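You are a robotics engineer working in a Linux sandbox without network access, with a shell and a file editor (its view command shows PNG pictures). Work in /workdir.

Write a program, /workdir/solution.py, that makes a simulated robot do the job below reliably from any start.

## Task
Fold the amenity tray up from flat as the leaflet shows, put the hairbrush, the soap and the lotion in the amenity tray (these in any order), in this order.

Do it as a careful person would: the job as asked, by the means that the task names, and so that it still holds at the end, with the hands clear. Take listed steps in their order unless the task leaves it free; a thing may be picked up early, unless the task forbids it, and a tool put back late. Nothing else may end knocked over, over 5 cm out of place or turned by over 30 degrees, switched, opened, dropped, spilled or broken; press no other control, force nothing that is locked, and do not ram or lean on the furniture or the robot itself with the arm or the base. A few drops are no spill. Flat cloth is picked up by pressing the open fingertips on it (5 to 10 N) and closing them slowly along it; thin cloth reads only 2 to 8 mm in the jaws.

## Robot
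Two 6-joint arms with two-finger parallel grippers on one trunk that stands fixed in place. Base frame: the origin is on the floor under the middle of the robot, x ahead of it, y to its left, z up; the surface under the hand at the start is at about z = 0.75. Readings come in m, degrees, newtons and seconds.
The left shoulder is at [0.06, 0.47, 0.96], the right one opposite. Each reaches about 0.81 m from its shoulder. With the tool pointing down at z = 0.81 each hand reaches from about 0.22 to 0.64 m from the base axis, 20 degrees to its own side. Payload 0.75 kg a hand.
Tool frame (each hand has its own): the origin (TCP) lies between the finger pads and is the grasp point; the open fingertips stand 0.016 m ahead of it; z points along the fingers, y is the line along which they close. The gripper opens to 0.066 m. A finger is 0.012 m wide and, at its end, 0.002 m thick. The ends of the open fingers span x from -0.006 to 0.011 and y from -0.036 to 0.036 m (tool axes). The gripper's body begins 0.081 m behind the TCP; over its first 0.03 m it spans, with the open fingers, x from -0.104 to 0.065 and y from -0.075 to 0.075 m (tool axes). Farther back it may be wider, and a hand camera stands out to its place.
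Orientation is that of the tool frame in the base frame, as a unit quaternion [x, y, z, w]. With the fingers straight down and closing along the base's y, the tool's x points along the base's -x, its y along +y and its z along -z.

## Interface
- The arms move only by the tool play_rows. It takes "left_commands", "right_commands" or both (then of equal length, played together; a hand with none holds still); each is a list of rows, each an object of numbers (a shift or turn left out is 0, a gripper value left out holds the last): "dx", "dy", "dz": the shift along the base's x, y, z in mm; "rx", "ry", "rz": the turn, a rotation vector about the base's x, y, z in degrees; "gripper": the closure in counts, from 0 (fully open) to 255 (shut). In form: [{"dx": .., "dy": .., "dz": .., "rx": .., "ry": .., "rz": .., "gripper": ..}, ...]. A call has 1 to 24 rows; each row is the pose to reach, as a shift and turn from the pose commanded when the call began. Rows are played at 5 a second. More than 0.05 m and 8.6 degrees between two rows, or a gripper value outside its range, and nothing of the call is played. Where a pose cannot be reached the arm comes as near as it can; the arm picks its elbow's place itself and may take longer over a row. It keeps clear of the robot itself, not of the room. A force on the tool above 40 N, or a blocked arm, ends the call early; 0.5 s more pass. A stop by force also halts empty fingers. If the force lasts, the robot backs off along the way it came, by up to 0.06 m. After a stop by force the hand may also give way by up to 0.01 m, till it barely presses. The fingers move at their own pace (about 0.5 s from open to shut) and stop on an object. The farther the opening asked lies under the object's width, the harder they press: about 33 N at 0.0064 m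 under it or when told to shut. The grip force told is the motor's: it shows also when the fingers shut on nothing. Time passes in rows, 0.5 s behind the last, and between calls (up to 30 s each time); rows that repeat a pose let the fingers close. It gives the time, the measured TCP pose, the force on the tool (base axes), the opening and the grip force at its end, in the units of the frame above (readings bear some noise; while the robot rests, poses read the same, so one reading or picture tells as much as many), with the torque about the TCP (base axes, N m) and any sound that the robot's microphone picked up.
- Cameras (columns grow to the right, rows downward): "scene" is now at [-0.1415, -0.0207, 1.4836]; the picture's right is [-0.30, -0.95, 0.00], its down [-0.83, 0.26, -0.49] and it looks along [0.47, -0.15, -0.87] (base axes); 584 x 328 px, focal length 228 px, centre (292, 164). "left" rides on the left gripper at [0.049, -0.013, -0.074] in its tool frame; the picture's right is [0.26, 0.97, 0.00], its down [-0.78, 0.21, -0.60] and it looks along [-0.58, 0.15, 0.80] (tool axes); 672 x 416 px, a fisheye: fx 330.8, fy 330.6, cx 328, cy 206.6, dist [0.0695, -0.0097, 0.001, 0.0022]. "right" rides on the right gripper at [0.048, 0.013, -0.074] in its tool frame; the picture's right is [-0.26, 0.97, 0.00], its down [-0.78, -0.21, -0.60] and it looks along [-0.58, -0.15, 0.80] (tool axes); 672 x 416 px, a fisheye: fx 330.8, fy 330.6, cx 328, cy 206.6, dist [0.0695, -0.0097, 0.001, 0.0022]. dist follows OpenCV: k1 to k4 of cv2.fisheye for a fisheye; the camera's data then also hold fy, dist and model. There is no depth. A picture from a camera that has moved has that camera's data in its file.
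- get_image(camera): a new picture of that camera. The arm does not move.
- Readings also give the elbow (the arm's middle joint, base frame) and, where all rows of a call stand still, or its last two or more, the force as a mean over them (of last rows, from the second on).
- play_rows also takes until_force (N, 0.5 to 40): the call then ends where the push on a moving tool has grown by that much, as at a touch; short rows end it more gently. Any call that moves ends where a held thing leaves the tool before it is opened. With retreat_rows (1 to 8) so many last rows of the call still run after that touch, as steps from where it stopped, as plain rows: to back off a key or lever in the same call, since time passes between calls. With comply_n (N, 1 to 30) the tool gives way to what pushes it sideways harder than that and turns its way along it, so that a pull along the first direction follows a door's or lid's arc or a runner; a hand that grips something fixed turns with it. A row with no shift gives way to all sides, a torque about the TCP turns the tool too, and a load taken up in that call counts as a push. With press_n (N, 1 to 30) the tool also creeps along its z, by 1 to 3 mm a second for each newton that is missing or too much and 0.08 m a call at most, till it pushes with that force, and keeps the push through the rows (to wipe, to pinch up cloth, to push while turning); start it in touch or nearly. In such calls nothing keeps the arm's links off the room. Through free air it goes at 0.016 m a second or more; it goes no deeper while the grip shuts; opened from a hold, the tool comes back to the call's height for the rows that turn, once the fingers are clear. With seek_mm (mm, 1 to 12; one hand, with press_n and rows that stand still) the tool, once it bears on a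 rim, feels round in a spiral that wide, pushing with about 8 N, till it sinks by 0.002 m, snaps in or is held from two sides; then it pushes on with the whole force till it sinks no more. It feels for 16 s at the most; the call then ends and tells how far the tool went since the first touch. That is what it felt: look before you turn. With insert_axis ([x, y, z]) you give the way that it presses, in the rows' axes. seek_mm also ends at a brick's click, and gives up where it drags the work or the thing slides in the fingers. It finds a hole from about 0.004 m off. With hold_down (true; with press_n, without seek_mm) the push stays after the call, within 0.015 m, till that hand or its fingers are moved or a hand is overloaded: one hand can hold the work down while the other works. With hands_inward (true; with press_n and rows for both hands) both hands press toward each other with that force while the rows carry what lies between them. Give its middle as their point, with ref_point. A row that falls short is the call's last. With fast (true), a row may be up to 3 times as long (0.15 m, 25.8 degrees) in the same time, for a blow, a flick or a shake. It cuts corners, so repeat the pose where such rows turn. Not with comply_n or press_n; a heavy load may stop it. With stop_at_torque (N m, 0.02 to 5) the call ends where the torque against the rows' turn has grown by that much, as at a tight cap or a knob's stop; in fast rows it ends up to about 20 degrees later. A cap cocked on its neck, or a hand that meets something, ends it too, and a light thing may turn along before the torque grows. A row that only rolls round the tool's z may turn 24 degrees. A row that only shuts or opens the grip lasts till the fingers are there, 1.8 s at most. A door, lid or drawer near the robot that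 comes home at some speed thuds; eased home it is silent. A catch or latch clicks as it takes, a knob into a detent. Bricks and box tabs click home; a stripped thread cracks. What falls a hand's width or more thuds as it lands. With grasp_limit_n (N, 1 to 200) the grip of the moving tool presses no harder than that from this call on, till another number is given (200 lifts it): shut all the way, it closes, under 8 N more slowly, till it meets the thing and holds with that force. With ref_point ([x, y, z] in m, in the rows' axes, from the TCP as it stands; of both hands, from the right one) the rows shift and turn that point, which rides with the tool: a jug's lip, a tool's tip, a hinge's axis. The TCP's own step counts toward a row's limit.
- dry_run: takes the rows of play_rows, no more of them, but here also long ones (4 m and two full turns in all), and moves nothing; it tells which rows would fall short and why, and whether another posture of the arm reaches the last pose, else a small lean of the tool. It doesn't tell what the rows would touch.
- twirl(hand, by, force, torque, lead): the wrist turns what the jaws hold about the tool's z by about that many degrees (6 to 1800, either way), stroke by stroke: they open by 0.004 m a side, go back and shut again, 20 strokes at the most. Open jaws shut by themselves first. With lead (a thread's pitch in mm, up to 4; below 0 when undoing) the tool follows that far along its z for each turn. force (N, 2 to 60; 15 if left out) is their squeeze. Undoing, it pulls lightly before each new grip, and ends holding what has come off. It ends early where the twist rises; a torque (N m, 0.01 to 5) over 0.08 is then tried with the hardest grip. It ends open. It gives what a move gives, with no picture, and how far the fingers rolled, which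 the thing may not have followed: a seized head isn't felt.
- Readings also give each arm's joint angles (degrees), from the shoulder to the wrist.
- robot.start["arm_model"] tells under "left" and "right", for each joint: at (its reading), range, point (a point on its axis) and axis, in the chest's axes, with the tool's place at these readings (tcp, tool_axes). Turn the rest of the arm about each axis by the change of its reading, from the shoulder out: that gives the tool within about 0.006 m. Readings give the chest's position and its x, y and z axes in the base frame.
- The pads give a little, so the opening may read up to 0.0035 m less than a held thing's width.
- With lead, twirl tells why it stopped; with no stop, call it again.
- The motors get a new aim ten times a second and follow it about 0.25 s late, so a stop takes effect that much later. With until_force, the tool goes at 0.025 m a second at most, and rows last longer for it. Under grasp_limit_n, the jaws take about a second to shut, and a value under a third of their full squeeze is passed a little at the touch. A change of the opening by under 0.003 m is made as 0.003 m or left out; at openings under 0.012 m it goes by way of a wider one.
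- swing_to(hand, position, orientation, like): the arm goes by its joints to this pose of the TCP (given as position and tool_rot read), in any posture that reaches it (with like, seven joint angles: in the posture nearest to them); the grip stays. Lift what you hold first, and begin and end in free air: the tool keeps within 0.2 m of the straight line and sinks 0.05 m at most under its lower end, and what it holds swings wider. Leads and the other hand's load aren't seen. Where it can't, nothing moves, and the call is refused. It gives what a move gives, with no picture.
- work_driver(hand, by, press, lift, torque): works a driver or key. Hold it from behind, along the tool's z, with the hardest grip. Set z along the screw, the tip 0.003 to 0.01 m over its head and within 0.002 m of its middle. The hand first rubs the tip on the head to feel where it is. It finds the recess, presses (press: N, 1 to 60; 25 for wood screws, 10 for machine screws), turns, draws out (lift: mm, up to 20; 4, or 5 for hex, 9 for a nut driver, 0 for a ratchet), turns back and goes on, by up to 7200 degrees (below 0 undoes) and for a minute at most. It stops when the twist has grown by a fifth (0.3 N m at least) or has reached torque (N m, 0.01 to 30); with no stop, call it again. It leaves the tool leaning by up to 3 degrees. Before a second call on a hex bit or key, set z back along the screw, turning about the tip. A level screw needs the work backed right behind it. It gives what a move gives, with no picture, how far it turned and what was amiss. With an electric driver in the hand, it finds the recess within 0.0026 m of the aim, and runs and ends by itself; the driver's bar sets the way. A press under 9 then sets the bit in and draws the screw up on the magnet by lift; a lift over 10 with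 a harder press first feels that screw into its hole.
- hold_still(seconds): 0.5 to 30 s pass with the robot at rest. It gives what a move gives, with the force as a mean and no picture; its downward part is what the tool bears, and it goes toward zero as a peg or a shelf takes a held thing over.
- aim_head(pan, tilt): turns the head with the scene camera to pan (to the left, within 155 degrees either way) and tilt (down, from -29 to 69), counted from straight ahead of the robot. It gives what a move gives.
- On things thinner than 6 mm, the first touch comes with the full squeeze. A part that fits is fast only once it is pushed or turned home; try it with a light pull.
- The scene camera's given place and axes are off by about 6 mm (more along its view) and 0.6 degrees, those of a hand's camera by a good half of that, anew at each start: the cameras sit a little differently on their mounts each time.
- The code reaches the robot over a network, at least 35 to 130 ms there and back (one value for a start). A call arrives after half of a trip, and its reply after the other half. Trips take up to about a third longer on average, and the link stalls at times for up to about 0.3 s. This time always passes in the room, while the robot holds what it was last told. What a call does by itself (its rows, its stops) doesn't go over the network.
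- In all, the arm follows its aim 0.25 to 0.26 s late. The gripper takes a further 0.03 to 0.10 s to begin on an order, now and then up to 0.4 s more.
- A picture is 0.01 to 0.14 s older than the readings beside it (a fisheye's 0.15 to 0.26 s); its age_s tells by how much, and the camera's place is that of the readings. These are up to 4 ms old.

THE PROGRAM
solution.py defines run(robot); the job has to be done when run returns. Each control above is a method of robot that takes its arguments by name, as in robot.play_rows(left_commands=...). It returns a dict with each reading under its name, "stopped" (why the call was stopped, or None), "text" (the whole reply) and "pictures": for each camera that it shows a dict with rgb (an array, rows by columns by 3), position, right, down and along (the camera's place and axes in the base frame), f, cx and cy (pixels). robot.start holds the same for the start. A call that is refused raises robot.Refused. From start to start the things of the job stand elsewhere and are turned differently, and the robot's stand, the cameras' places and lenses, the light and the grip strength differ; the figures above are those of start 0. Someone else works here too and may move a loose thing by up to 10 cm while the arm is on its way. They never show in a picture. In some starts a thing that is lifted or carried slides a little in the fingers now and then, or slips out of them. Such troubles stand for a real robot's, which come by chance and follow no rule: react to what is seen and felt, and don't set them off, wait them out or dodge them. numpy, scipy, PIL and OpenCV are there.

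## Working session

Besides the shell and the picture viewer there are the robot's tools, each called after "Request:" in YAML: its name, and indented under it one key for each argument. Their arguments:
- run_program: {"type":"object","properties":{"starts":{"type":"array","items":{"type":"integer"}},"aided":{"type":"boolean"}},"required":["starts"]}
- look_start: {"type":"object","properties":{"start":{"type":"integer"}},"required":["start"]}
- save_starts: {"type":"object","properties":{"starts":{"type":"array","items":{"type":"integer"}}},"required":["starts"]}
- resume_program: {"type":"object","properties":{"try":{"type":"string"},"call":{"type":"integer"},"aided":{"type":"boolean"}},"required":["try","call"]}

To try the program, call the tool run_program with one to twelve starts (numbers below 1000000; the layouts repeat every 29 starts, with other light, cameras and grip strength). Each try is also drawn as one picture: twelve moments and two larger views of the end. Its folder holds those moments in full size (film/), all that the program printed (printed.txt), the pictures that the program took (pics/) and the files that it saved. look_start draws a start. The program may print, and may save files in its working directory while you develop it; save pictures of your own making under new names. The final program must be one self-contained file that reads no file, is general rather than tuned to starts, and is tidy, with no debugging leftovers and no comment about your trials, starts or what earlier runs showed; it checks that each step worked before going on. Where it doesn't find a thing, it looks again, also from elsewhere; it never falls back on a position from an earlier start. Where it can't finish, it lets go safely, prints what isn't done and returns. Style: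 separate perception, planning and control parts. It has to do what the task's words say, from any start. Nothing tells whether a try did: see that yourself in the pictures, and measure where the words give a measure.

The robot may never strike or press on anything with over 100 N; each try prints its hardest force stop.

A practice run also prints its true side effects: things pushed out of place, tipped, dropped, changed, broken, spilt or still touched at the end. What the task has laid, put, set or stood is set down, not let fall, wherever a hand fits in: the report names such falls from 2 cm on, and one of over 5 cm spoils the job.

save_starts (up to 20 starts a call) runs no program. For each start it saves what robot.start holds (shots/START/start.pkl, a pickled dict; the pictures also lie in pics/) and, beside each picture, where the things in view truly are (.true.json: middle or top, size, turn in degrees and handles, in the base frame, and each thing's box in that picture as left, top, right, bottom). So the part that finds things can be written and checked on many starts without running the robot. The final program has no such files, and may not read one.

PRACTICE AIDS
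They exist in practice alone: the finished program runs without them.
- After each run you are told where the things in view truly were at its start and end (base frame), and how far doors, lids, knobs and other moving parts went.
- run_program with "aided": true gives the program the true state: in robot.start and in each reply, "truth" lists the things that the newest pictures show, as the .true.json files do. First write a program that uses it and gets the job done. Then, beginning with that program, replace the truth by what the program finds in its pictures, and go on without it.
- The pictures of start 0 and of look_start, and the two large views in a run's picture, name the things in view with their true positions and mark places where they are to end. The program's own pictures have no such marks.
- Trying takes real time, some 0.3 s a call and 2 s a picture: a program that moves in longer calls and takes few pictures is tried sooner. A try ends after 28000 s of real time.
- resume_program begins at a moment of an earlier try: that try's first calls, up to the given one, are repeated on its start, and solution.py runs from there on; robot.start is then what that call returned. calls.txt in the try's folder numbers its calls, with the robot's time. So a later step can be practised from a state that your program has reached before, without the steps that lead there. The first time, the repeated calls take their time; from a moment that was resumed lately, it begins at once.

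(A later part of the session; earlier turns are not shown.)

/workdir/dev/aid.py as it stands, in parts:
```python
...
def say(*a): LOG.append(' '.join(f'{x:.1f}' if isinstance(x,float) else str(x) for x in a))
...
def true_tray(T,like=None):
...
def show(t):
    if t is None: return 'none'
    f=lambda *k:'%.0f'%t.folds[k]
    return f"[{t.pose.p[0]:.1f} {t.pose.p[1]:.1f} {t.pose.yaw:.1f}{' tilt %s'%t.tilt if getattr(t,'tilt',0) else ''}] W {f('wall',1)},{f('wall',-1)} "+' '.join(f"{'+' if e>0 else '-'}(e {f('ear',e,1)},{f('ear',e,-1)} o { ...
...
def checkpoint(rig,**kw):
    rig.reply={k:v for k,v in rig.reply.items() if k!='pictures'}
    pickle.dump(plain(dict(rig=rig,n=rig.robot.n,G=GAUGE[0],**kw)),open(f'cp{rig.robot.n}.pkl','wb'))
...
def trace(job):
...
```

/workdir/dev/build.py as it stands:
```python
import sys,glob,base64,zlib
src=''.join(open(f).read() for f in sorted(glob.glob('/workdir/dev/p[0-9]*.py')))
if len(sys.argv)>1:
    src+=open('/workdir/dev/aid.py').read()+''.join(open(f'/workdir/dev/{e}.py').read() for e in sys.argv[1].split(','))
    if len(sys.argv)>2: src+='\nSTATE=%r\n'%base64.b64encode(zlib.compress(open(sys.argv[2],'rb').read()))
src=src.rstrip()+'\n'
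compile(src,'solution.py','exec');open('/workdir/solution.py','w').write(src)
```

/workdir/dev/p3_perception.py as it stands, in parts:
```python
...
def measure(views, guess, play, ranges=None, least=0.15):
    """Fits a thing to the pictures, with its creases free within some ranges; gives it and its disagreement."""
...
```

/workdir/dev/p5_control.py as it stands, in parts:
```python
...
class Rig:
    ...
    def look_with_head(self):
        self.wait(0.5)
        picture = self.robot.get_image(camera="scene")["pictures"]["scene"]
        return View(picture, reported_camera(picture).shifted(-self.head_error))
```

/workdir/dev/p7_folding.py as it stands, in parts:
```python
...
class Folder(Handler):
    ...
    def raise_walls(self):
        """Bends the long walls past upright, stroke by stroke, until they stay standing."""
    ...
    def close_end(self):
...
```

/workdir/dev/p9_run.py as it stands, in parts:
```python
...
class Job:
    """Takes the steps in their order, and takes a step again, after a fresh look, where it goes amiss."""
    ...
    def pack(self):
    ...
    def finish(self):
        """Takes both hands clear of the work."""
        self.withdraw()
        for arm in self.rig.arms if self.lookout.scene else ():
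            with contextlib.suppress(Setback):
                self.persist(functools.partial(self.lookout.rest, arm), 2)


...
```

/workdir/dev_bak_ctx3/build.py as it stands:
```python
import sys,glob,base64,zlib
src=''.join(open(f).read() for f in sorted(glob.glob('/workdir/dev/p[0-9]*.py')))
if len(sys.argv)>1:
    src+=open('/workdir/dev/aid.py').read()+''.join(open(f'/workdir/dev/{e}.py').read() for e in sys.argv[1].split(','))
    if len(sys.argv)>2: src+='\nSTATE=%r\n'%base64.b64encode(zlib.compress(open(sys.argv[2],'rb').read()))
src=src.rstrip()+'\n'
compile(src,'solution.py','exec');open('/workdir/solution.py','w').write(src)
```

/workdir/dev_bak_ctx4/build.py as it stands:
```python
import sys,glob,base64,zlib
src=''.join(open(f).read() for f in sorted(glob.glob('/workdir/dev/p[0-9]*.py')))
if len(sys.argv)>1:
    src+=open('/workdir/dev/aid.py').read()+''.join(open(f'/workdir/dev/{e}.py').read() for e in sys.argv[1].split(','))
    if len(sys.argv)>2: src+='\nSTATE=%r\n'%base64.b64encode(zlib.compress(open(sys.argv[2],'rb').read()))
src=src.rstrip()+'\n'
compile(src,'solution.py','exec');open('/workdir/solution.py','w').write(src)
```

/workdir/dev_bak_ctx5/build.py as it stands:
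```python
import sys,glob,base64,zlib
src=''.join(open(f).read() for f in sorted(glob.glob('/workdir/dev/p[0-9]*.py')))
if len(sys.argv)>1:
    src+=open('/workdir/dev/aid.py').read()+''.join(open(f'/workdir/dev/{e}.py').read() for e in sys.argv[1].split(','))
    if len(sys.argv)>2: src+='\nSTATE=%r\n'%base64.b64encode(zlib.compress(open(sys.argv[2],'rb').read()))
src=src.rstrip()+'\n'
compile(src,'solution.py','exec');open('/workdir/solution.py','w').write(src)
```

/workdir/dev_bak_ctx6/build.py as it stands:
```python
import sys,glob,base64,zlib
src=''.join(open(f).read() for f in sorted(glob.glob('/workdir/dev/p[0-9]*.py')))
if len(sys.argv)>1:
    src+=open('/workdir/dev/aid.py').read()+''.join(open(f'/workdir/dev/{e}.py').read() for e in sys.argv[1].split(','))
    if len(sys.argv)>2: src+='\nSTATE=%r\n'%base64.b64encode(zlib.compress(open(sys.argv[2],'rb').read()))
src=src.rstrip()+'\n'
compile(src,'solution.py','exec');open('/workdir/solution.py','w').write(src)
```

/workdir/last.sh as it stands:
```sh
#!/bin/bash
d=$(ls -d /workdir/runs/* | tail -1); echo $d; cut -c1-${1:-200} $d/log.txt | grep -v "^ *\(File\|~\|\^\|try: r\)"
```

```bash
cd /workdir; ./last.sh 230 | head -70; cat tmp/a.txt tmp/b.txt | cut -c1-200
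```

```text
/workdir/runs/081_start0
#518 item lotion 0.000 1.000 0.000 err [-2.3 -1.6  2.2] 0.0 at [ 365.9 -246.4  795. ]
#527 sight 0.000 err [-0.8 -0.2] -0.1 T [392.9 125.9 79.4] W 89,89 +(e 90,90 o 89,91,88) -(e nan,nan o 89,90,89) |  W 90,90 +(e 90,90 o 90,90,90) -(e 90,90 o 90,90,90)
#534 item hairbrush 0.000 err [-1.4 -2.5  2.4] -0.7 at [ 461. -261.  768.]
#540 item soap 0.000 err [-1.7 -1.8  1.7] -1.1 at [ 399.3 -329.3  769. ]
#546 item lotion 0.000 err [-2.2 -1.4  2.1] 0.0 at [ 365.9 -246.4  795. ]
plan carry to [376. -36.] 73.2
#556 carried tray
#563 sight 0.000 0.000 err [-0.7 -0.3] -0.1 T [374.7 -35.4 73.1] W 90,89 +(e 90,90 o 89,91,88) -(e 90,nan o 89,90,89) |  W 90,90 +(e 90,90 o 90,90,90) -(e 90,90 o 90,90,90)
#570 item hairbrush 0.000 err [-1.6 -2.2  2.6] -0.7 at [ 461. -261.  768.]
#576 item soap 0.000 err [-1.8 -1.9  1.6] -1.0 at [ 399.3 -329.3  769. ]
#582 item lotion 0.000 err [-2.4 -1.6  2.4] 0.0 at [ 365.9 -246.4  795. ]
plan hairbrush slot [-8. 31.] take z [  0.   0. -10.] put z [ 0.   3.1 -9.5] spare 63
#586 confirm hairbrush 0.000 err [-1.  -3.3  2.6] -0.8 at [ 461. -261.  768.]
#588 picked w 27.2 G 9 F [-1.1 -0.1  3.7] e [-1.1  1.  -2.4] rel [ 2.7 -2.4 -1.8] tilt 0
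#591 carried w 27.2 G 8 F [-3.4 -4.3  0.1] e [0.3 0.8 0.1] rel [ 5.   0.3 -3.2] tilt 18
#597 put hairbrush w 34.2 G 0 F [ 0.1  0.1 -2.4] e [ 0.5  1.8 -1.6]
#604 sight 0.000 0.004 err [-1.  -0.4] 0.0 T [374.8 -35.4 73.1] W 90,89 +(e 90,90 o 89,91,88) -(e 90,nan o 89,90,89) |  W 90,90 +(e 90,90 o 90,90,90) -(e 90,90 o 90,90,90)
#610 item hairbrush 0.000 err [-1.7 -0.7  1.6] -0.7 in tray [-3.3 28.2 13. ] 6
#617 item soap 0.000 err [-1.6 -2.1  1.7] -1.0 at [ 399.3 -329.3  769. ]
#623 item lotion 0.000 err [-2.4 -1.5  2.5] 0.0 at [ 365.9 -246.4  795. ]
plan soap slot [ 38. -21.] take z [  0.   0. -10.] put z [  0.   0. -10.] spare 23
#627 confirm soap 0.000 err [-1.8 -2.1  1.7] -0.7 at [ 399.3 -329.3  769. ]
#629 picked w 44.5 G 8 F [ 0.6 -0.3  3.5] e [-0.6  0.5 -2.1] rel [ 2.2 -1.9 -3.5] tilt 0
#632 carried w 44.5 G 8 F [-4.2 -6.  -0.2] e [ 0.8  0.7 -1. ] rel [ 4.6  0.9 -4. ] tilt 0
#638 put soap w 51.5 G 0 F [ 1.3  1.5 -2.1] e [0.4 2.3 1.3]
#644 sight 0.000 0.015 err [-1.  -0.1] 0.3 T [374.8 -35.4 73.1] W 90,89 +(e 90,90 o 89,91,88) -(e 90,nan o 89,90,89) |  W 90,90 +(e 90,90 o 90,90,90) -(e 90,90 o 90,90,90)
#650 item hairbrush 0.000 err [-1.  -0.8  1.3] -1.4 in tray [-3.3 27.9 13. ] 6
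#656 item soap 0.000 err [-1.  -0.4  1. ] -0.1 in tray [ 40.9 -21.4  14. ] 89
#662 item lotion 0.000 err [-2.4 -2.2  1.2] 0.0 at [ 365.9 -245.4  795. ]
plan lotion slot [-40. -19.] take z [  0.   0. -10.] put z [  0.   0. -10.] spare 98
#666 confirm lotion 0.000 err [-1.9 -2.4  1.2] 0.0 at [ 365.9 -245.4  795. ]
#668 picked w 30.5 G 10 F [ 0.1 -0.6  3.3] e [-0.6 -0.2 -2.8] rel [1.1 0.6 1.8] tilt 0
#671 carried w 30.5 G 10 F [-2.7 -4.  -0.3] e [0.5 0.5 0.6] rel [4.8 0.8 1.6] tilt 0
#677 put lotion w 37.5 G 0 F [ 0.7  0.6 -2.1] e [-0.2  1.1 -0.5]
#684 sight 0.067 0.032 err [-0.9 -0. ] 0.1 T [374.8 -35.4 73.1] W 90,89 +(e 90,90 o 89,91,88) -(e 90,nan o 89,90,89) |  W 90,90 +(e 90,90 o 90,90,90) -(e 90,90 o 90,90,90)
#690 item hairbrush 0.000 err [-0.2 -0.6  0.6] -0.9 in tray [-3.5 27.8 13. ] 6
#696 item soap 0.000 err [-0.8 -0.4  0.8] 0.0 in tray [ 40.9 -21.3  14. ] 89
#702 item lotion 0.016 err [-3.7 -1.8  7.1] 0.0 in tray [-37.8 -20.4  40. ] 81
PACKED
[('hairbrush', 'err [-0.2 -0.6  0.6] -0.9 in tray [-3.5 27.8 13. ] 6'), ('soap', 'err [-0.8 -0.4  0.8] 0.0 in tray [ 40.9 -21.3  14. ] 89'), ('lotion', 'err [-3.7 -1.8  7.1] 0.0 in tray [-37.8 -20.4  40. ] 81')]
calls 706 real 327.1
21 x0 329 (415 135 72) brush (400 -139 -57) > (412 72 6) |h 8,31 l24/30 g5 h72 t30 |s -38,-21 l12/12 g5 h72 t12 |l 10,-20 l24/24 g10 h64 t24 51s
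25 x0 321 (405 125 72) brush (418 -104 -119) > (424 60 6) |h 8,31 l12/22 g7 h72 t22 |l 40,-19 l24/24 g11 h64 t24 |s -38,-21 l12/12 g5 h64 t12 64s
18 x0 349 (435 125 72) brush (505 -123 99) > (460 36 6) |h 8,31 l12/22 g7 h96 t22 |s -38,-21 l12/12 g5 h96 t12 |l 10,-20 l24/24 g10 h64 t24 58s
13 x0 337 (425 125 72) brush (450 -178 -1) > (424 36 6) |h -8,31 l0/18 g9 h88 t18 |s 38,-21 l12/15 g7 h64 t15 |l -40,-19 l12/12 g12 h64 t12 16s
9 x0 344 (425 125 72) brush (467 -144 172) > (436 12 78) |h -8,31 l12/22 g7 h64 t22 |s 38,-21 l12/22 g18 h64 t22 |l -40,-19 l12/12 g22 h64 t12 16s
1 x0 279 (375 65 65) brush (390 -387 -4) |h -8,31 l12/22 g7 h96 t22 |s 38,-21 l12/22 g18 h64 t22 |l -40,-19 l12/12 g22 h64 t12 18s
2 x0 218 (395 115 72) brush (382 -280 90) > (340 -12 66) |h -8,31 l0/18 g9 h88 t18 |s 38,-21 l0/0 g7 h96 t0 |l -40,-19 l0/0 g14 h64 t0 20s
3 x0 283 (395 125 72) brush (374 -225 -114) > (364 -12 90) |h -8,31 l0/18 g9 h72 t18 |s 38,-21 l0/9 g14 h64 t9 |l -40,-19 l0/0 g14 h64 t0 17s
4 x0 230 (375 155 72) brush (361 -192 103) > (340 24 66) |h -8,31 l0/18 g9 h88 t18 |s 38,-21 l0/9 g15 h96 t9 |l -40,-19 l0/0 g14 h64 t0 19s
5 x0 221 (375 115 72) brush (377 -158 155) > (340 -12 6) |h -8,31 l0/18 g9 h64 t18 |s 38,-21 l0/0 g7 h72 t0 |l -40,-19 l0/0 g14 h64 t0 13s
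6 x0 239 (375 115 72) brush (266 -348 -84) > (340 -12 78) |h -8,31 l0/18 g9 h80 t18 |s 38,-21 l0/0 g7 h64 t0 |l -40,-19 l0/0 g14 h64 t0 20s
7 x0 382 (455 125 80) brush (541 -322 97) > (460 -60 86) |h -8,31 l12/22 g7 h64 t22 |s 38,-21 l0/9 g15 h96 t9 |l -40,-19 l0/0 g14 h64 t0 24s
8 x0 211 (375 155 72) brush (364 -97 106) > (340 72 18) |h -8,31 l0/18 g9 h72 t18 |s 38,-21 l12/15 g7 h88 t15 |l -40,-19 l0/0 g14 h64 t0 19s
10 x0 273 (395 125 72) brush (429 -308 -6) > (364 -24 78) |h -8,31 l0/18 g9 h64 t18 |s 38,-21 l0/0 g7 h64 t0 |l -40,-19 l0/0 g14 h64 t0 19s
11 x0 218 (375 115 72) brush (351 -413 66) > (340 -12 66) |h -8,31 l0/18 g9 h96 t18 |s 38,-21 l12/15 g14 h96 t15 |l -40,-19 l0/0 g14 h64 t0 15s
12 x0 339 (425 125 72) brush (409 -333 -105) > (424 -60 90) |h -8,31 l0/18 g9 h72 t18 |s 38,-21 l0/9 g14 h64 t9 |l -40,-19 l0/0 g14 h64 t0 19s
14 x0 381 (455 125 80) brush (519 -159 98) > (472 0 2) |h -8,31 l12/22 g7 h96 t22 |s 38,-21 l12/15 g7 h96 t15 |l -40,-19 l12/12 g12 h64 t12 24s
15 x0 334 (415 125 72) brush (411 -204 -107) > (412 12 90) |h -8,31 l12/22 g7 h64 t22 |s 38,-21 l12/15 g14 h64 t15 |l -40,-19 l0/0 g14 h64 t0 13s
16 x0 219 (375 115 72) brush (393 -121 93) > (340 60 18) |h -8,31 l0/18 g9 h72 t18 |s 38,-21 l0/9 g14 h96 t9 |l -40,-19 l0/0 g14 h64 t0 20s
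17 x0 211 (375 115 72) brush (315 -233 -72) > (340 -12 42) |h -8,31 l0/18 g9 h64 t18 |s 38,-21 l0/0 g7 h64 t0 |l -40,-19 l0/0 g14 h64 t0 17s
19 x0 322 (405 125 72) brush (459 -383 -11) > (412 -60 78) |h -8,31 l0/18 g9 h64 t18 |s 38,-21 l0/0 g7 h64 t0 |l -40,-19 l0/0 g14 h64 t0 19s
20 x0 367 (445 125 80) brush (496 -263 0) > (448 -12 86) |h -8,31 l12/22 g7 h96 t22 |s 38,-21 l12/15 g14 h72 t15 |l -40,-19 l0/0 g14 h64 t0 25s
23 x0 206 (375 115 72) brush (329 -224 -66) > (340 -12 30) |h -8,31 l0/18 g9 h72 t18 |s 38,-21 l0/0 g7 h64 t0 |l -40,-19 l0/0 g14 h64 t0 19s
24 x0 296 (395 125 72) brush (379 -295 -105) > (376 -36 90) |h -8,31 l0/18 g9 h72 t18 |s 38,-21 l0/0 g7 h64 t0 |l -40,-19 l0/0 g14 h64 t0 17s
26 x0 211 (375 115 72) brush (298 -278 -175) > (340 -12 66) |h -8,31 l0/18 g9 h72 t18 |s 38,-21 l0/0 g7 h64 t0 |l -40,-19 l0/0 g14 h64 t0 16s
27 x0 215 (375 115 72) brush (346 -247 75) > (340 -12 66) |l 40,-19 l0/0 g10 h64 t0 |h -8,31 l12/22 g7 h88 t22 |s -38,-21 l24/26 g5 h64 t26 106s
28 x0 280 (395 125 72) brush (387 -279 -25) > (364 -12 90) |h -8,31 l0/18 g9 h64 t18 |s 38,-21 l0/9 g14 h64 t9 |l -40,-19 l0/0 g14 h64 t0 15s
```

```bash
cd /workdir; python3 tmp/vw.py runs/081_start0 586 706 6 0.42 >/dev/null; python3 - <<'E'
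import cv2
im=cv2.imread('/workdir/tmp/m.png');print(im.shape)
E
cat > dev/e1.py <<'E'
def experiment(robot):
    job=Job(robot);trace(job);lk=job.lookout;rig=job.rig
    try:
        job.measure();checkpoint(rig,lk=lk);job.raise_walls();say('WALLS');job.close_end();say('END1');job.close_end();say('FOLDED');job.pack();say('PACKED')
    except Setback as e: say('NOT DONE',e)
    finally:
        job.finish();rig.look_with_head();say('FINAL',show(true_tray(TRUTH)))
E
```

```text
(1048, 1693, 3)
```

View /workdir/tmp/m.png

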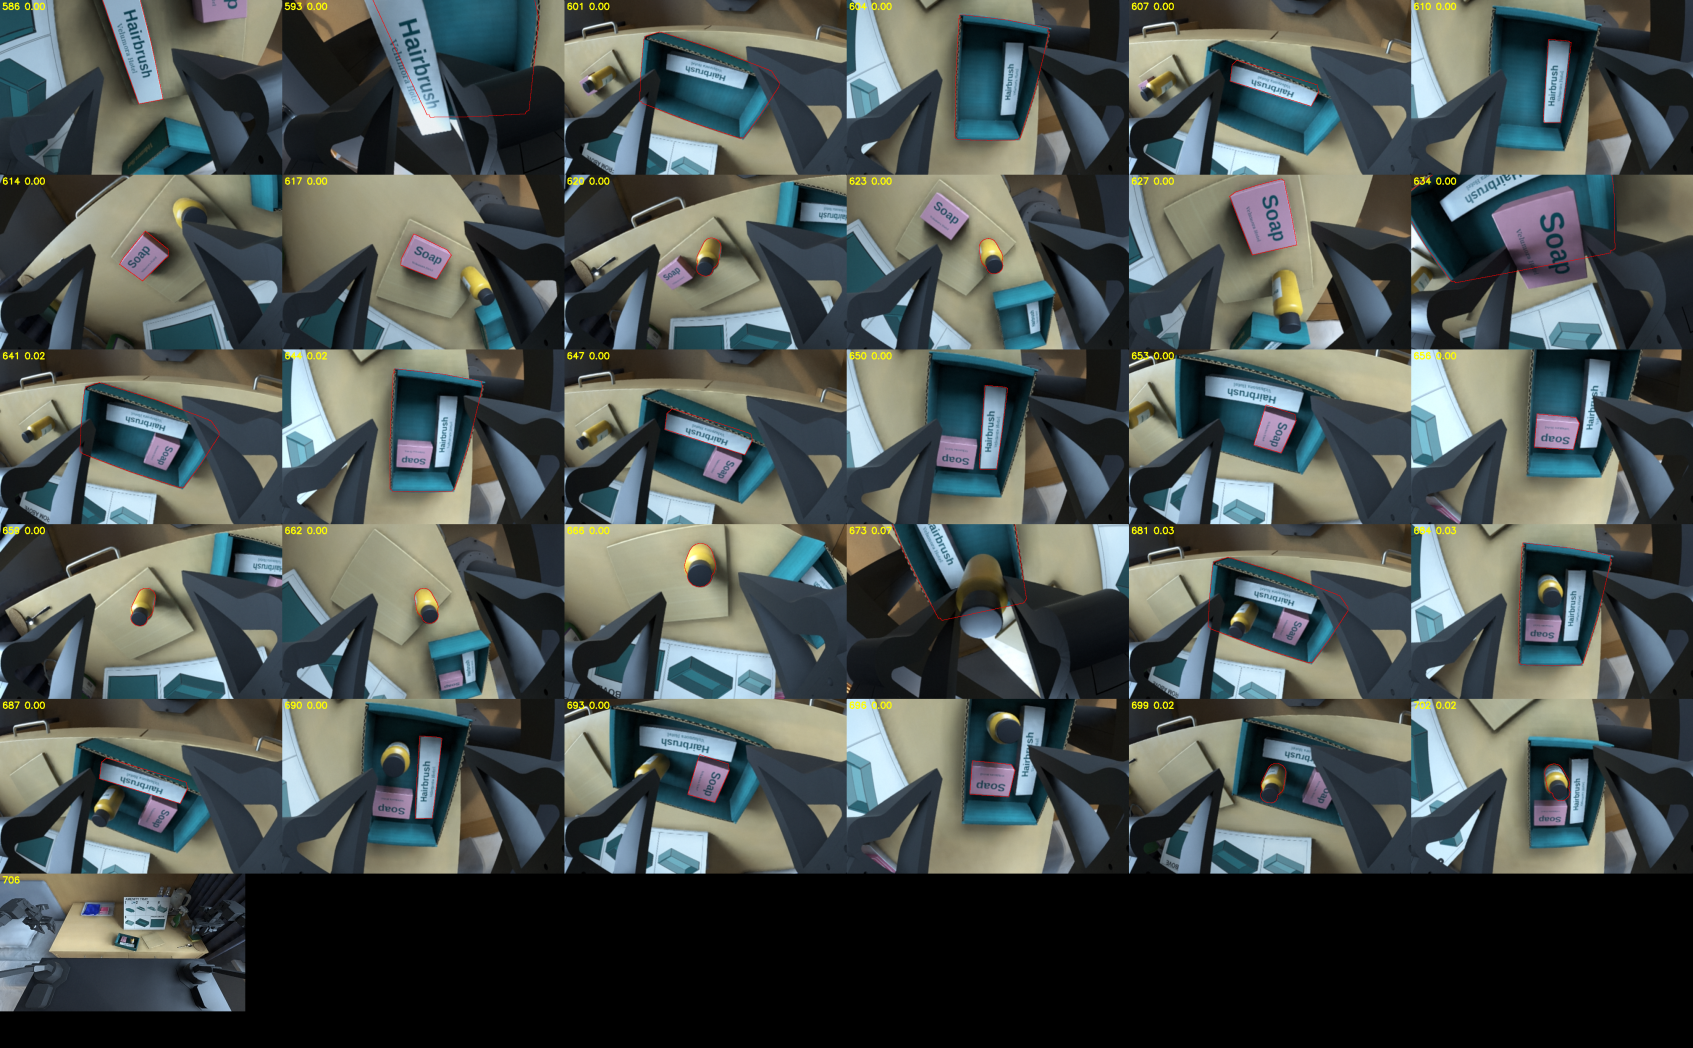

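```bash
cd /workdir; python3 dev/build.py e1
```

```text
(no output)
```

Request:
run_program:
  starts: [30,31,33,34,35,36,37,38,39,40,47,50]
  aided: true

```text
start 30: the program ran to its end; ended at 2188 s after 1015 calls; force stops 0; side effects: none; picture: runs/082_start30/film.png
truly, at the start (base frame, m): amenity tray middle [0.473, 0.092, 0.751], turned 79.0 degrees; hairbrush middle [0.391, -0.389, 0.768], turned -4.0 degrees; amenity tray inside top [0.469, 0.092, 0.753], turned 79.0 degrees; soap middle [0.357, -0.303, 0.769], turned -4.0 degrees; lotion middle [0.447, -0.31, 0.795], turned -4.0 degrees; amenity tray back wall middle [0.391, 0.108, 0.751], turned to -0.0 degrees (shut 90.0, open 0.0); amenity tray left back ear middle [0.369, -0.011, 0.751], turned to 0.0 degrees (shut 90.0, open 0.0); amenity tray left outer wall middle [0.449, -0.029, 0.751], turned to 0.0 degrees (shut 90.0, open 0.0); amenity tray right back ear middle [0.416, 0.226, 0.751], turned to -0.0 degrees (shut 90.0, open 0.0); amenity tray left wall top middle [0.443, -0.055, 0.751], turned to -0.0 degrees (shut 90.0, open 0.0); amenity tray left inner wall middle [0.438, -0.082, 0.751], turned to -0.0 degrees (shut 90.0, open 0.0); toiletries board middle [0.394, -0.341, 0.754], turned -4.0 degrees; amenity tray right outer wall middle [0.497, 0.212, 0.751], turned to 0.0 degrees (shut 90.0, open 0.0); amenity tray front wall middle [0.554, 0.075, 0.751], turned to -0.0 degrees (shut 90.0, open 0.0); folding leaflet middle [0.631, -0.361, 0.883], turned -92.0 degrees; amenity tray left front ear middle [0.529, -0.043, 0.751], turned to -0.0 degrees (shut 90.0, open 0.0)
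truly, at the end (base frame, m): amenity tray middle [0.366, -0.023, 0.751], turned -102.0 degrees; hairbrush middle [0.404, -0.356, 0.768], turned -11.0 degrees; amenity tray inside top [0.37, -0.024, 0.753], turned -102.0 degrees; soap middle [0.357, -0.303, 0.769], turned -4.0 degrees; lotion middle [0.447, -0.31, 0.795], turned -4.0 degrees; toiletries board middle [0.394, -0.341, 0.754], turned -4.0 degrees; teaspoon middle [0.335, -0.71, 0.757], turned -82.0 degrees; surface spray bottle trigger middle [0.57, -0.695, 0.93], turned to -0.0 degrees (shut 0.0, open 20.0); folding leaflet middle [0.631, -0.361, 0.883], turned -92.0 degrees; amenity tray right wall top middle [0.346, -0.116, 0.8], turned to 90.5 degrees (shut 90.0, open 0.0); amenity tray right outer wall middle [0.346, -0.12, 0.776], turned to 89.4 degrees (shut 90.0, open 0.0); amenity tray right front ear middle [0.314, -0.11, 0.774], turned to 89.5 degrees (shut 90.0, open 0.0); amenity tray right inner wall middle [0.347, -0.113, 0.776], turned to 88.7 degrees (shut 90.0, open 0.0); surface spray bottle middle [0.6, -0.69, 0.862], turned 10.0 degrees; right desk drawer middle [0.466, -0.539, 0.628], slid to 0.0 (shut 0.0, open 0.36)
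truly, parts that move: amenity tray back wall turns from 90 (shut) to 0 (open) degrees: -0 at the start, -0 to 155 on the way, 89.4 at the end; amenity tray left back ear turns from 90 (shut) to 0 (open) degrees: 0 at the start, -60.3 to 144.1 on the way, 89.5 at the end; amenity tray left outer wall turns from 90 (shut) to 0 (open) degrees: 0 at the start, -0.1 to 89.9 on the way, 89.4 at the end; amenity tray right back ear turns from 90 (shut) to 0 (open) degrees: -0 at the start, -60.3 to 138 on the way, 89.5 at the end; amenity tray left wall top turns from 90 (shut) to 0 (open) degrees: -0 at the start, -0.1 to 98.7 on the way, 91.5 at the end; amenity tray left inner wall turns from 90 (shut) to 0 (open) degrees: -0 at the start, -0.1 to 110 on the way, 87.6 at the end; amenity tray right outer wall turns from 90 (shut) to 0 (open) degrees: 0 at the start, -0.1 to 90.5 on the way, 89.4 at the end; amenity tray front wall turns from 90 (shut) to 0 (open) degrees: -0 at the start, -0 to 147.1 on the way, 89.9 at the end

start 31: the program ran to its end; ended at 1454 s after 636 calls; force stops 0; side effects: none; picture: runs/082_start31/film.png
truly, at the start (base frame, m): amenity tray middle [0.399, 0.109, 0.751], turned -56.0 degrees; hairbrush middle [0.379, -0.281, 0.768], turned 90.0 degrees; amenity tray inside top [0.402, 0.112, 0.753], turned -56.0 degrees; soap middle [0.296, -0.321, 0.769], turned 90.0 degrees; lotion middle [0.296, -0.231, 0.795], turned 90.0 degrees; folding leaflet middle [0.545, -0.34, 0.883], turned -90.0 degrees; amenity tray front wall middle [0.33, 0.063, 0.751], turned to -0.0 degrees (shut 90.0, open 0.0); amenity tray left front ear middle [0.264, 0.165, 0.751], turned to -0.0 degrees (shut 90.0, open 0.0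); amenity tray left outer wall middle [0.331, 0.211, 0.751], turned to 0.0 degrees (shut 90.0, open 0.0); toiletries board middle [0.331, -0.281, 0.754], turned 90.0 degrees; amenity tray left wall top middle [0.316, 0.234, 0.751], turned to -0.0 degrees (shut 90.0, open 0.0); amenity tray back wall middle [0.468, 0.155, 0.751], turned to -0.0 degrees (shut 90.0, open 0.0); amenity tray right front ear middle [0.398, -0.036, 0.751], turned to 0.0 degrees (shut 90.0, open 0.0); amenity tray left inner wall middle [0.301, 0.257, 0.751], turned to -0.0 degrees (shut 90.0, open 0.0); amenity tray right outer wall middle [0.467, 0.007, 0.751], turned to 0.0 degrees (shut 90.0, open 0.0); amenity tray left back ear middle [0.401, 0.255, 0.751], turned to 0.0 degrees (shut 90.0, open 0.0)
truly, at the end (base frame, m): amenity tray middle [0.336, -0.011, 0.751], turned 67.0 degrees; hairbrush middle [0.308, -0.006, 0.763], turned -115.0 degrees; amenity tray inside top [0.332, -0.009, 0.753], turned 67.0 degrees; soap middle [0.342, -0.067, 0.764], turned -22.0 degrees; lotion middle [0.355, -0.017, 0.79], turned 97.0 degrees; surface spray bottle trigger middle [0.47, -0.645, 0.93], turned to -0.0 degrees (shut 0.0, open 20.0); toiletries board middle [0.331, -0.281, 0.754], turned 90.0 degrees; teaspoon middle [0.235, -0.66, 0.757], turned -82.0 degrees; surface spray bottle middle [0.5, -0.64, 0.862], turned 10.0 degrees; folding leaflet middle [0.545, -0.34, 0.883], turned -90.0 degrees; sponge middle [0.325, -0.78, 0.766]; right desk drawer middle [0.366, -0.489, 0.628], slid to 0.0 (shut 0.0, open 0.36); coaster middle [0.235, -0.795, 0.753], turned -90.0 degrees; amenity tray left wall top middle [0.299, -0.098, 0.8], turned to 90.5 degrees (shut 90.0, open 0.0); amenity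 tray left outer wall middle [0.297, -0.101, 0.776], turned to 89.4 degrees (shut 90.0, open 0.0)
truly, parts that move: amenity tray front wall turns from 90 (shut) to 0 (open) degrees: -0 at the start, -0 to 148.5 on the way, 89.4 at the end; amenity tray left front ear turns from 90 (shut) to 0 (open) degrees: -0 at the start, -27.8 to 137.6 on the way, 89.5 at the end; amenity tray left outer wall turns from 90 (shut) to 0 (open) degrees: 0 at the start, -0.1 to 90.5 on the way, 89.4 at the end; amenity tray left wall top turns from 90 (shut) to 0 (open) degrees: -0 at the start, -0 to 99.1 on the way, 90.5 at the end; amenity tray back wall turns from 90 (shut) to 0 (open) degrees: -0 at the start, -0 to 148.4 on the way, 90 at the end; amenity tray right front ear turns from 90 (shut) to 0 (open) degrees: 0 at the start, -27.8 to 144 on the way, 89.5 at the end; amenity tray left inner wall turns from 90 (shut) to 0 (open) degrees: -0 at the start, -0 to 110 on the way, 88.7 at the end; amenity tray right outer wall turns from 90 (shut) to 0 (open) degrees: 0 at the start, -0.1 to 90.5 on the way, 89.4 at the end

start 33: the program ran to its end; ended at 1595 s after 676 calls; force stops 0; side effects: none; picture: runs/082_start33/film.png
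truly, at the start (base frame, m): amenity tray middle [0.341, 0.205, 0.751], turned -141.0 degrees; hairbrush middle [0.361, -0.192, 0.768], turned 103.0 degrees; amenity tray inside top [0.344, 0.202, 0.753], turned -141.0 degrees; soap middle [0.289, -0.249, 0.769], turned 103.0 degrees; lotion middle [0.269, -0.161, 0.795], turned 103.0 degrees; amenity tray back wall middle [0.394, 0.141, 0.751], turned to -0.0 degrees (shut 90.0, open 0.0); amenity tray right outer wall middle [0.246, 0.128, 0.751], turned to 0.0 degrees (shut 90.0, open 0.0); amenity tray right back ear middle [0.3, 0.066, 0.751], turned to -0.0 degrees (shut 90.0, open 0.0); amenity tray right wall top middle [0.225, 0.11, 0.751], turned to -0.0 degrees (shut 90.0, open 0.0); amenity tray right inner wall middle [0.204, 0.093, 0.751], turned to -0.0 degrees (shut 90.0, open 0.0); amenity tray front wall middle [0.288, 0.27, 0.751], turned to -0.0 degrees (shut 90.0, open 0.0); amenity tray right front ear middle [0.196, 0.192, 0.751], turned to -0.0 degrees (shut 90.0, open 0.0); amenity tray left outer wall middle [0.436, 0.283, 0.751], turned to 0.0 degrees (shut 90.0, open 0.0); amenity tray left back ear middle [0.486, 0.219, 0.751], turned to 0.0 degrees (shut 90.0, open 0.0); toiletries board middle [0.314, -0.202, 0.754], turned 103.0 degrees; amenity tray left wall top middle [0.457, 0.3, 0.751], turned to -0.0 degrees (shut 90.0, open 0.0)
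truly, at the end (base frame, m): amenity tray middle [0.34, 0.031, 0.751], turned 66.0 degrees; hairbrush middle [0.31, 0.032, 0.763], turned -116.0 degrees; amenity tray inside top [0.336, 0.032, 0.753], turned 66.0 degrees; soap middle [0.338, -0.022, 0.764], turned -23.0 degrees; lotion middle [0.359, 0.023, 0.79], turned 111.0 degrees; surface spray bottle trigger middle [0.47, -0.545, 0.93], turned to -0.0 degrees (shut 0.0, open 20.0); teaspoon middle [0.235, -0.56, 0.757], turned -82.0 degrees; surface spray bottle middle [0.5, -0.54, 0.862], turned 10.0 degrees; sponge middle [0.325, -0.68, 0.766]; coaster middle [0.235, -0.695, 0.753], turned -90.0 degrees; toiletries board middle [0.314, -0.202, 0.754], turned 103.0 degrees; folding leaflet middle [0.522, -0.211, 0.883], turned -89.0 degrees; kettle cord middle [0.531, -0.648, 0.762]; right desk drawer middle [0.366, -0.389, 0.628], slid to 0.0 (shut 0.0, open 0.36); amenity tray right back ear middle [0.347, 0.131, 0.774], turned to 89.5 degrees (shut 90.0, open 0.0); amenity tray right wall top middle [0.378, 0.118, 0.799], turned to 91.1 degrees (shut 90.0, open 0.0)
truly, parts that move: amenity tray back wall turns from 90 (shut) to 0 (open) degrees: -0 at the start, -0 to 141.3 on the way, 90 at the end; amenity tray right outer wall turns from 90 (shut) to 0 (open) degrees: 0 at the start, -0.1 to 90.5 on the way, 89.4 at the end; amenity tray right back ear turns from 90 (shut) to 0 (open) degrees: -0 at the start, -10.1 to 137.5 on the way, 89.5 at the end; amenity tray right wall top turns from 90 (shut) to 0 (open) degrees: -0 at the start, -0 to 98.5 on the way, 91.1 at the end; amenity tray right inner wall turns from 90 (shut) to 0 (open) degrees: -0 at the start, -0 to 105.5 on the way, 88.1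 at the end; amenity tray front wall turns from 90 (shut) to 0 (open) degrees: -0 at the start, -0 to 155 on the way, 89.4 at the end; amenity tray right front ear turns from 90 (shut) to 0 (open) degrees: -0 at the start, -52.9 to 145.6 on the way, 89.5 at the end; amenity tray left outer wall turns from 90 (shut) to 0 (open) degrees: 0 at the start, -0.1 to 90.5 on the way, 89.4 at the end

start 34: the program ran to its end; ended at 1507 s after 659 calls; force stops 0; side effects: soap was let fall 3 cm into its place; picture: runs/082_start34/film.png
truly, at the start (base frame, m): amenity tray middle [0.326, 0.117, 0.751], turned -100.0 degrees; hairbrush middle [0.377, -0.157, 0.768], turned 155.0 degrees; amenity tray inside top [0.33, 0.117, 0.753], turned -100.0 degrees; soap middle [0.379, -0.25, 0.769], turned 155.0 degrees; lotion middle [0.297, -0.212, 0.795], turned 155.0 degrees; toiletries board middle [0.357, -0.201, 0.754], turned 155.0 degrees; folding leaflet middle [0.595, -0.29, 0.883], turned -90.0 degrees; amenity tray back wall middle [0.408, 0.103, 0.751], turned to -0.0 degrees (shut 90.0, open 0.0); amenity tray front wall middle [0.244, 0.131, 0.751], turned to -0.0 degrees (shut 90.0, open 0.0); amenity tray right outer wall middle [0.306, -0.004, 0.751], turned to 0.0 degrees (shut 90.0, open 0.0); amenity tray left outer wall middle [0.347, 0.238, 0.751], turned to 0.0 degrees (shut 90.0, open 0.0); amenity tray right back ear middle [0.387, -0.015, 0.751], turned to -0.0 degrees (shut 90.0, open 0.0); amenity tray right inner wall middle [0.297, -0.057, 0.751], turned to -0.0 degrees (shut 90.0, open 0.0); amenity tray right wall top middle [0.301, -0.031, 0.751], turned to -0.0 degrees (shut 90.0, open 0.0); amenity tray right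 front ear middle [0.226, 0.012, 0.751], turned to 0.0 degrees (shut 90.0, open 0.0); amenity tray left back ear middle [0.427, 0.222, 0.751], turned to 0.0 degrees (shut 90.0, open 0.0)
truly, at the end (base frame, m): amenity tray middle [0.345, -0.037, 0.751], turned 6.0 degrees; hairbrush middle [0.327, -0.003, 0.763], turned 10.0 degrees; amenity tray inside top [0.344, -0.033, 0.753], turned 6.0 degrees; soap middle [0.385, -0.03, 0.764], turned -171.0 degrees; lotion middle [0.305, -0.063, 0.79], turned -78.0 degrees; surface spray bottle trigger middle [0.52, -0.595, 0.93], turned to -0.0 degrees (shut 0.0, open 20.0); teaspoon middle [0.285, -0.61, 0.757], turned -82.0 degrees; surface spray bottle middle [0.55, -0.59, 0.862], turned 10.0 degrees; sponge middle [0.375, -0.73, 0.766]; coaster middle [0.285, -0.745, 0.753], turned -90.0 degrees; toiletries board middle [0.358, -0.204, 0.754], turned 156.0 degrees; folding leaflet middle [0.595, -0.29, 0.883], turned -90.0 degrees; right desk drawer middle [0.416, -0.439, 0.628], slid to 0.0 (shut 0.0, open 0.36)
truly, parts that move: amenity tray back wall turns from 90 (shut) to 0 (open) degrees: -0 at the start, -0 to 146.5 on the way, 89.7 at the end; amenity tray front wall turns from 90 (shut) to 0 (open) degrees: -0 at the start, -0 to 157.6 on the way, 89.2 at the end; amenity tray right outer wall turns from 90 (shut) to 0 (open) degrees: 0 at the start, -0.1 to 90.5 on the way, 89.4 at the end; amenity tray left outer wall turns from 90 (shut) to 0 (open) degrees: 0 at the start, -0.1 to 90.5 on the way, 89.4 at the end; amenity tray right back ear turns from 90 (shut) to 0 (open) degrees: -0 at the start, -23.4 to 138.6 on the way, 89.5 at the end; amenity tray right inner wall turns from 90 (shut) to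 0 (open) degrees: -0 at the start, -0 to 108.2 on the way, 87.8 at the end; amenity tray right wall top turns from 90 (shut) to 0 (open) degrees: -0 at the start, -0 to 99.2 on the way, 91.4 at the end; amenity tray right front ear turns from 90 (shut) to 0 (open) degrees: 0 at the start, -68.7 to 144.9 on the way, 89.5 at the end

start 35: the program ran to its end; ended at 2482 s after 1081 calls; force stops 0; side effects: none; picture: runs/082_start35/film.png
truly, at the start (base frame, m): amenity tray middle [0.439, 0.111, 0.751], turned -41.0 degrees; hairbrush middle [0.266, -0.348, 0.768], turned -84.0 degrees; amenity tray inside top [0.442, 0.114, 0.753], turned -41.0 degrees; soap middle [0.344, -0.299, 0.769], turned -84.0 degrees; lotion middle [0.354, -0.389, 0.795], turned -84.0 degrees; folding leaflet middle [0.54, -0.294, 0.883], turned -90.0 degrees; amenity tray front wall middle [0.385, 0.048, 0.751], turned to -0.0 degrees (shut 90.0, open 0.0); amenity tray left front ear middle [0.294, 0.128, 0.751], turned to -0.0 degrees (shut 90.0, open 0.0); toiletries board middle [0.314, -0.343, 0.754], turned -84.0 degrees; amenity tray left outer wall middle [0.346, 0.191, 0.751], turned to 0.0 degrees (shut 90.0, open 0.0); amenity tray right front ear middle [0.477, -0.03, 0.751], turned to 0.0 degrees (shut 90.0, open 0.0); amenity tray left wall top middle [0.326, 0.209, 0.751], turned to -0.0 degrees (shut 90.0, open 0.0); amenity tray left inner wall middle [0.305, 0.226, 0.751], turned to -0.0 degrees (shut 90.0, open 0.0); surface spray bottle trigger middle [0.52, -0.595, 0.93], turned to -0.0 degrees (shut 0.0, open 20.0); amenity tray right outer wall middle [0.532, 0.031, 0.751], turned to 0.0 degrees (shut 90.0, open 0.0); amenity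 tray back wall middle [0.493, 0.174, 0.751], turned to -0.0 degrees (shut 90.0, open 0.0)
truly, at the end (base frame, m): amenity tray middle [0.329, -0.01, 0.751], turned 74.0 degrees; hairbrush middle [0.262, -0.354, 0.768], turned -82.0 degrees; amenity tray inside top [0.326, -0.009, 0.753], turned 74.0 degrees; soap middle [0.345, -0.299, 0.769], turned -84.0 degrees; lotion middle [0.354, -0.389, 0.795], turned -84.0 degrees; surface spray bottle trigger middle [0.52, -0.595, 0.93], turned to -0.0 degrees (shut 0.0, open 20.0); toiletries board middle [0.314, -0.343, 0.754], turned -84.0 degrees; teaspoon middle [0.285, -0.61, 0.757], turned -82.0 degrees; surface spray bottle middle [0.55, -0.59, 0.862], turned 10.0 degrees; folding leaflet middle [0.54, -0.294, 0.883], turned -90.0 degrees; sponge middle [0.375, -0.73, 0.766]; coaster middle [0.285, -0.745, 0.753], turned -90.0 degrees; right desk drawer middle [0.416, -0.439, 0.628], slid to 0.0 (shut 0.0, open 0.36); amenity tray left wall top middle [0.304, -0.101, 0.799], turned to 90.7 degrees (shut 90.0, open 0.0); amenity tray left outer wall middle [0.303, -0.105, 0.776], turned to 89.4 degrees (shut 90.0, open 0.0); amenity tray left inner wall middle [0.305, -0.098, 0.776], turned to 88.4 degrees (shut 90.0, open 0.0)
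truly, parts that move: amenity tray front wall turns from 90 (shut) to 0 (open) degrees: -0 at the start, -0 to 147.2 on the way, 89.4 at the end; amenity tray left front ear turns from 90 (shut) to 0 (open) degrees: -0 at the start, -25.5 to 138.6 on the way, 89.5 at the end; amenity tray left outer wall turns from 90 (shut) to 0 (open) degrees: 0 at the start, -0.1 to 90.4 on the way, 89.4 at the end; amenity tray right front ear turns from 90 (shut) to 0 (open) degrees: 0 at the start, -25.5 to 143.5 on the way, 89.5 at the end; amenity tray left wall top turns from 90 (shut) to 0 (open) degrees: -0 at the start, -0 to 98.9 on the way, 90.7 at the end; amenity tray left inner wall turns from 90 (shut) to 0 (open) degrees: -0 at the start, -0 to 107.8 on the way, 88.4 at the end; surface spray bottle trigger turns from 0 (shut) to 20 (open) degrees: -0 at the start, -0 to -0 on the way, -0 at the end; amenity tray right outer wall turns from 90 (shut) to 0 (open) degrees: 0 at the start, -0.1 to 90.5 on the way, 89.4 at the end

start 36: the program ran to its end; ended at 1370 s after 608 calls; force stops 0; side effects: none; picture: runs/082_start36/film.png
truly, at the start (base frame, m): amenity tray middle [0.505, 0.067, 0.751], turned 96.0 degrees; hairbrush middle [0.541, -0.322, 0.768], turned 97.0 degrees; amenity tray inside top [0.501, 0.067, 0.753], turned 96.0 degrees; soap middle [0.463, -0.371, 0.769], turned 97.0 degrees; lotion middle [0.453, -0.282, 0.795], turned 97.0 degrees; amenity tray back wall middle [0.423, 0.059, 0.751], turned to -0.0 degrees (shut 90.0, open 0.0); toiletries board middle [0.493, -0.327, 0.754], turned 97.0 degrees; amenity tray right back ear middle [0.412, 0.179, 0.751], turned to -0.0 degrees (shut 90.0, open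 0.0); amenity tray left back ear middle [0.436, -0.061, 0.751], turned to 0.0 degrees (shut 90.0, open 0.0); amenity tray right outer wall middle [0.493, 0.189, 0.751], turned to 0.0 degrees (shut 90.0, open 0.0); amenity tray right wall top middle [0.49, 0.216, 0.751], turned to -0.0 degrees (shut 90.0, open 0.0); amenity tray right inner wall middle [0.488, 0.243, 0.751], turned to -0.0 degrees (shut 90.0, open 0.0); amenity tray left outer wall middle [0.518, -0.055, 0.751], turned to 0.0 degrees (shut 90.0, open 0.0); amenity tray front wall middle [0.588, 0.075, 0.751], turned to -0.0 degrees (shut 90.0, open 0.0); amenity tray left wall top middle [0.521, -0.082, 0.751], turned to -0.0 degrees (shut 90.0, open 0.0); amenity tray left inner wall middle [0.523, -0.109, 0.751], turned to -0.0 degrees (shut 90.0, open 0.0)
truly, at the end (base frame, m): amenity tray middle [0.464, -0.059, 0.751], turned -95.0 degrees; hairbrush middle [0.434, -0.062, 0.763], turned 84.0 degrees; amenity tray inside top [0.468, -0.059, 0.753], turned -95.0 degrees; soap middle [0.478, -0.097, 0.764], turned -6.0 degrees; lotion middle [0.484, -0.051, 0.79], turned 62.0 degrees; teaspoon middle [0.435, -0.61, 0.757], turned -82.0 degrees; toiletries board middle [0.493, -0.327, 0.754], turned 97.0 degrees; coaster middle [0.435, -0.745, 0.753], turned -90.0 degrees; surface spray bottle trigger middle [0.67, -0.595, 0.93], turned to -0.0 degrees (shut 0.0, open 20.0); amenity tray right wall top middle [0.455, -0.154, 0.799], turned to 91.4 degrees (shut 90.0, open 0.0); amenity tray right front ear middle [0.422, -0.15, 0.774], turned to 89.5 degrees (shut 90.0, open 0.0); amenity tray right outer wall middle [0.455, -0.157, 0.776], turned to 89.4 degrees (shut 90.0, open 0.0); sponge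 middle [0.525, -0.73, 0.766]; amenity tray right inner wall middle [0.455, -0.15, 0.776], turned to 87.7 degrees (shut 90.0, open 0.0)
truly, parts that move: amenity tray back wall turns from 90 (shut) to 0 (open) degrees: -0 at the start, -0 to 147.5 on the way, 89.4 at the end; amenity tray right back ear turns from 90 (shut) to 0 (open) degrees: -0 at the start, -32 to 137.8 on the way, 89.5 at the end; amenity tray left back ear turns from 90 (shut) to 0 (open) degrees: 0 at the start, -32 to 140.4 on the way, 89.5 at the end; amenity tray right outer wall turns from 90 (shut) to 0 (open) degrees: 0 at the start, -0.1 to 90.5 on the way, 89.4 at the end; amenity tray right wall top turns from 90 (shut) to 0 (open) degrees: -0 at the start, -0 to 99.2 on the way, 91.4 at the end; amenity tray right inner wall turns from 90 (shut) to 0 (open) degrees: -0 at the start, -0 to 110 on the way, 87.7 at the end; amenity tray left outer wall turns from 90 (shut) to 0 (open) degrees: 0 at the start, -0.1 to 90.5 on the way, 89.4 at the end; amenity tray front wall turns from 90 (shut) to 0 (open) degrees: -0 at the start, -0 to 152.8 on the way, 89.8 at the end

start 37: the program ran to its end; ended at 1613 s after 696 calls; force stops 0; side effects: none; picture: runs/082_start37/film.png
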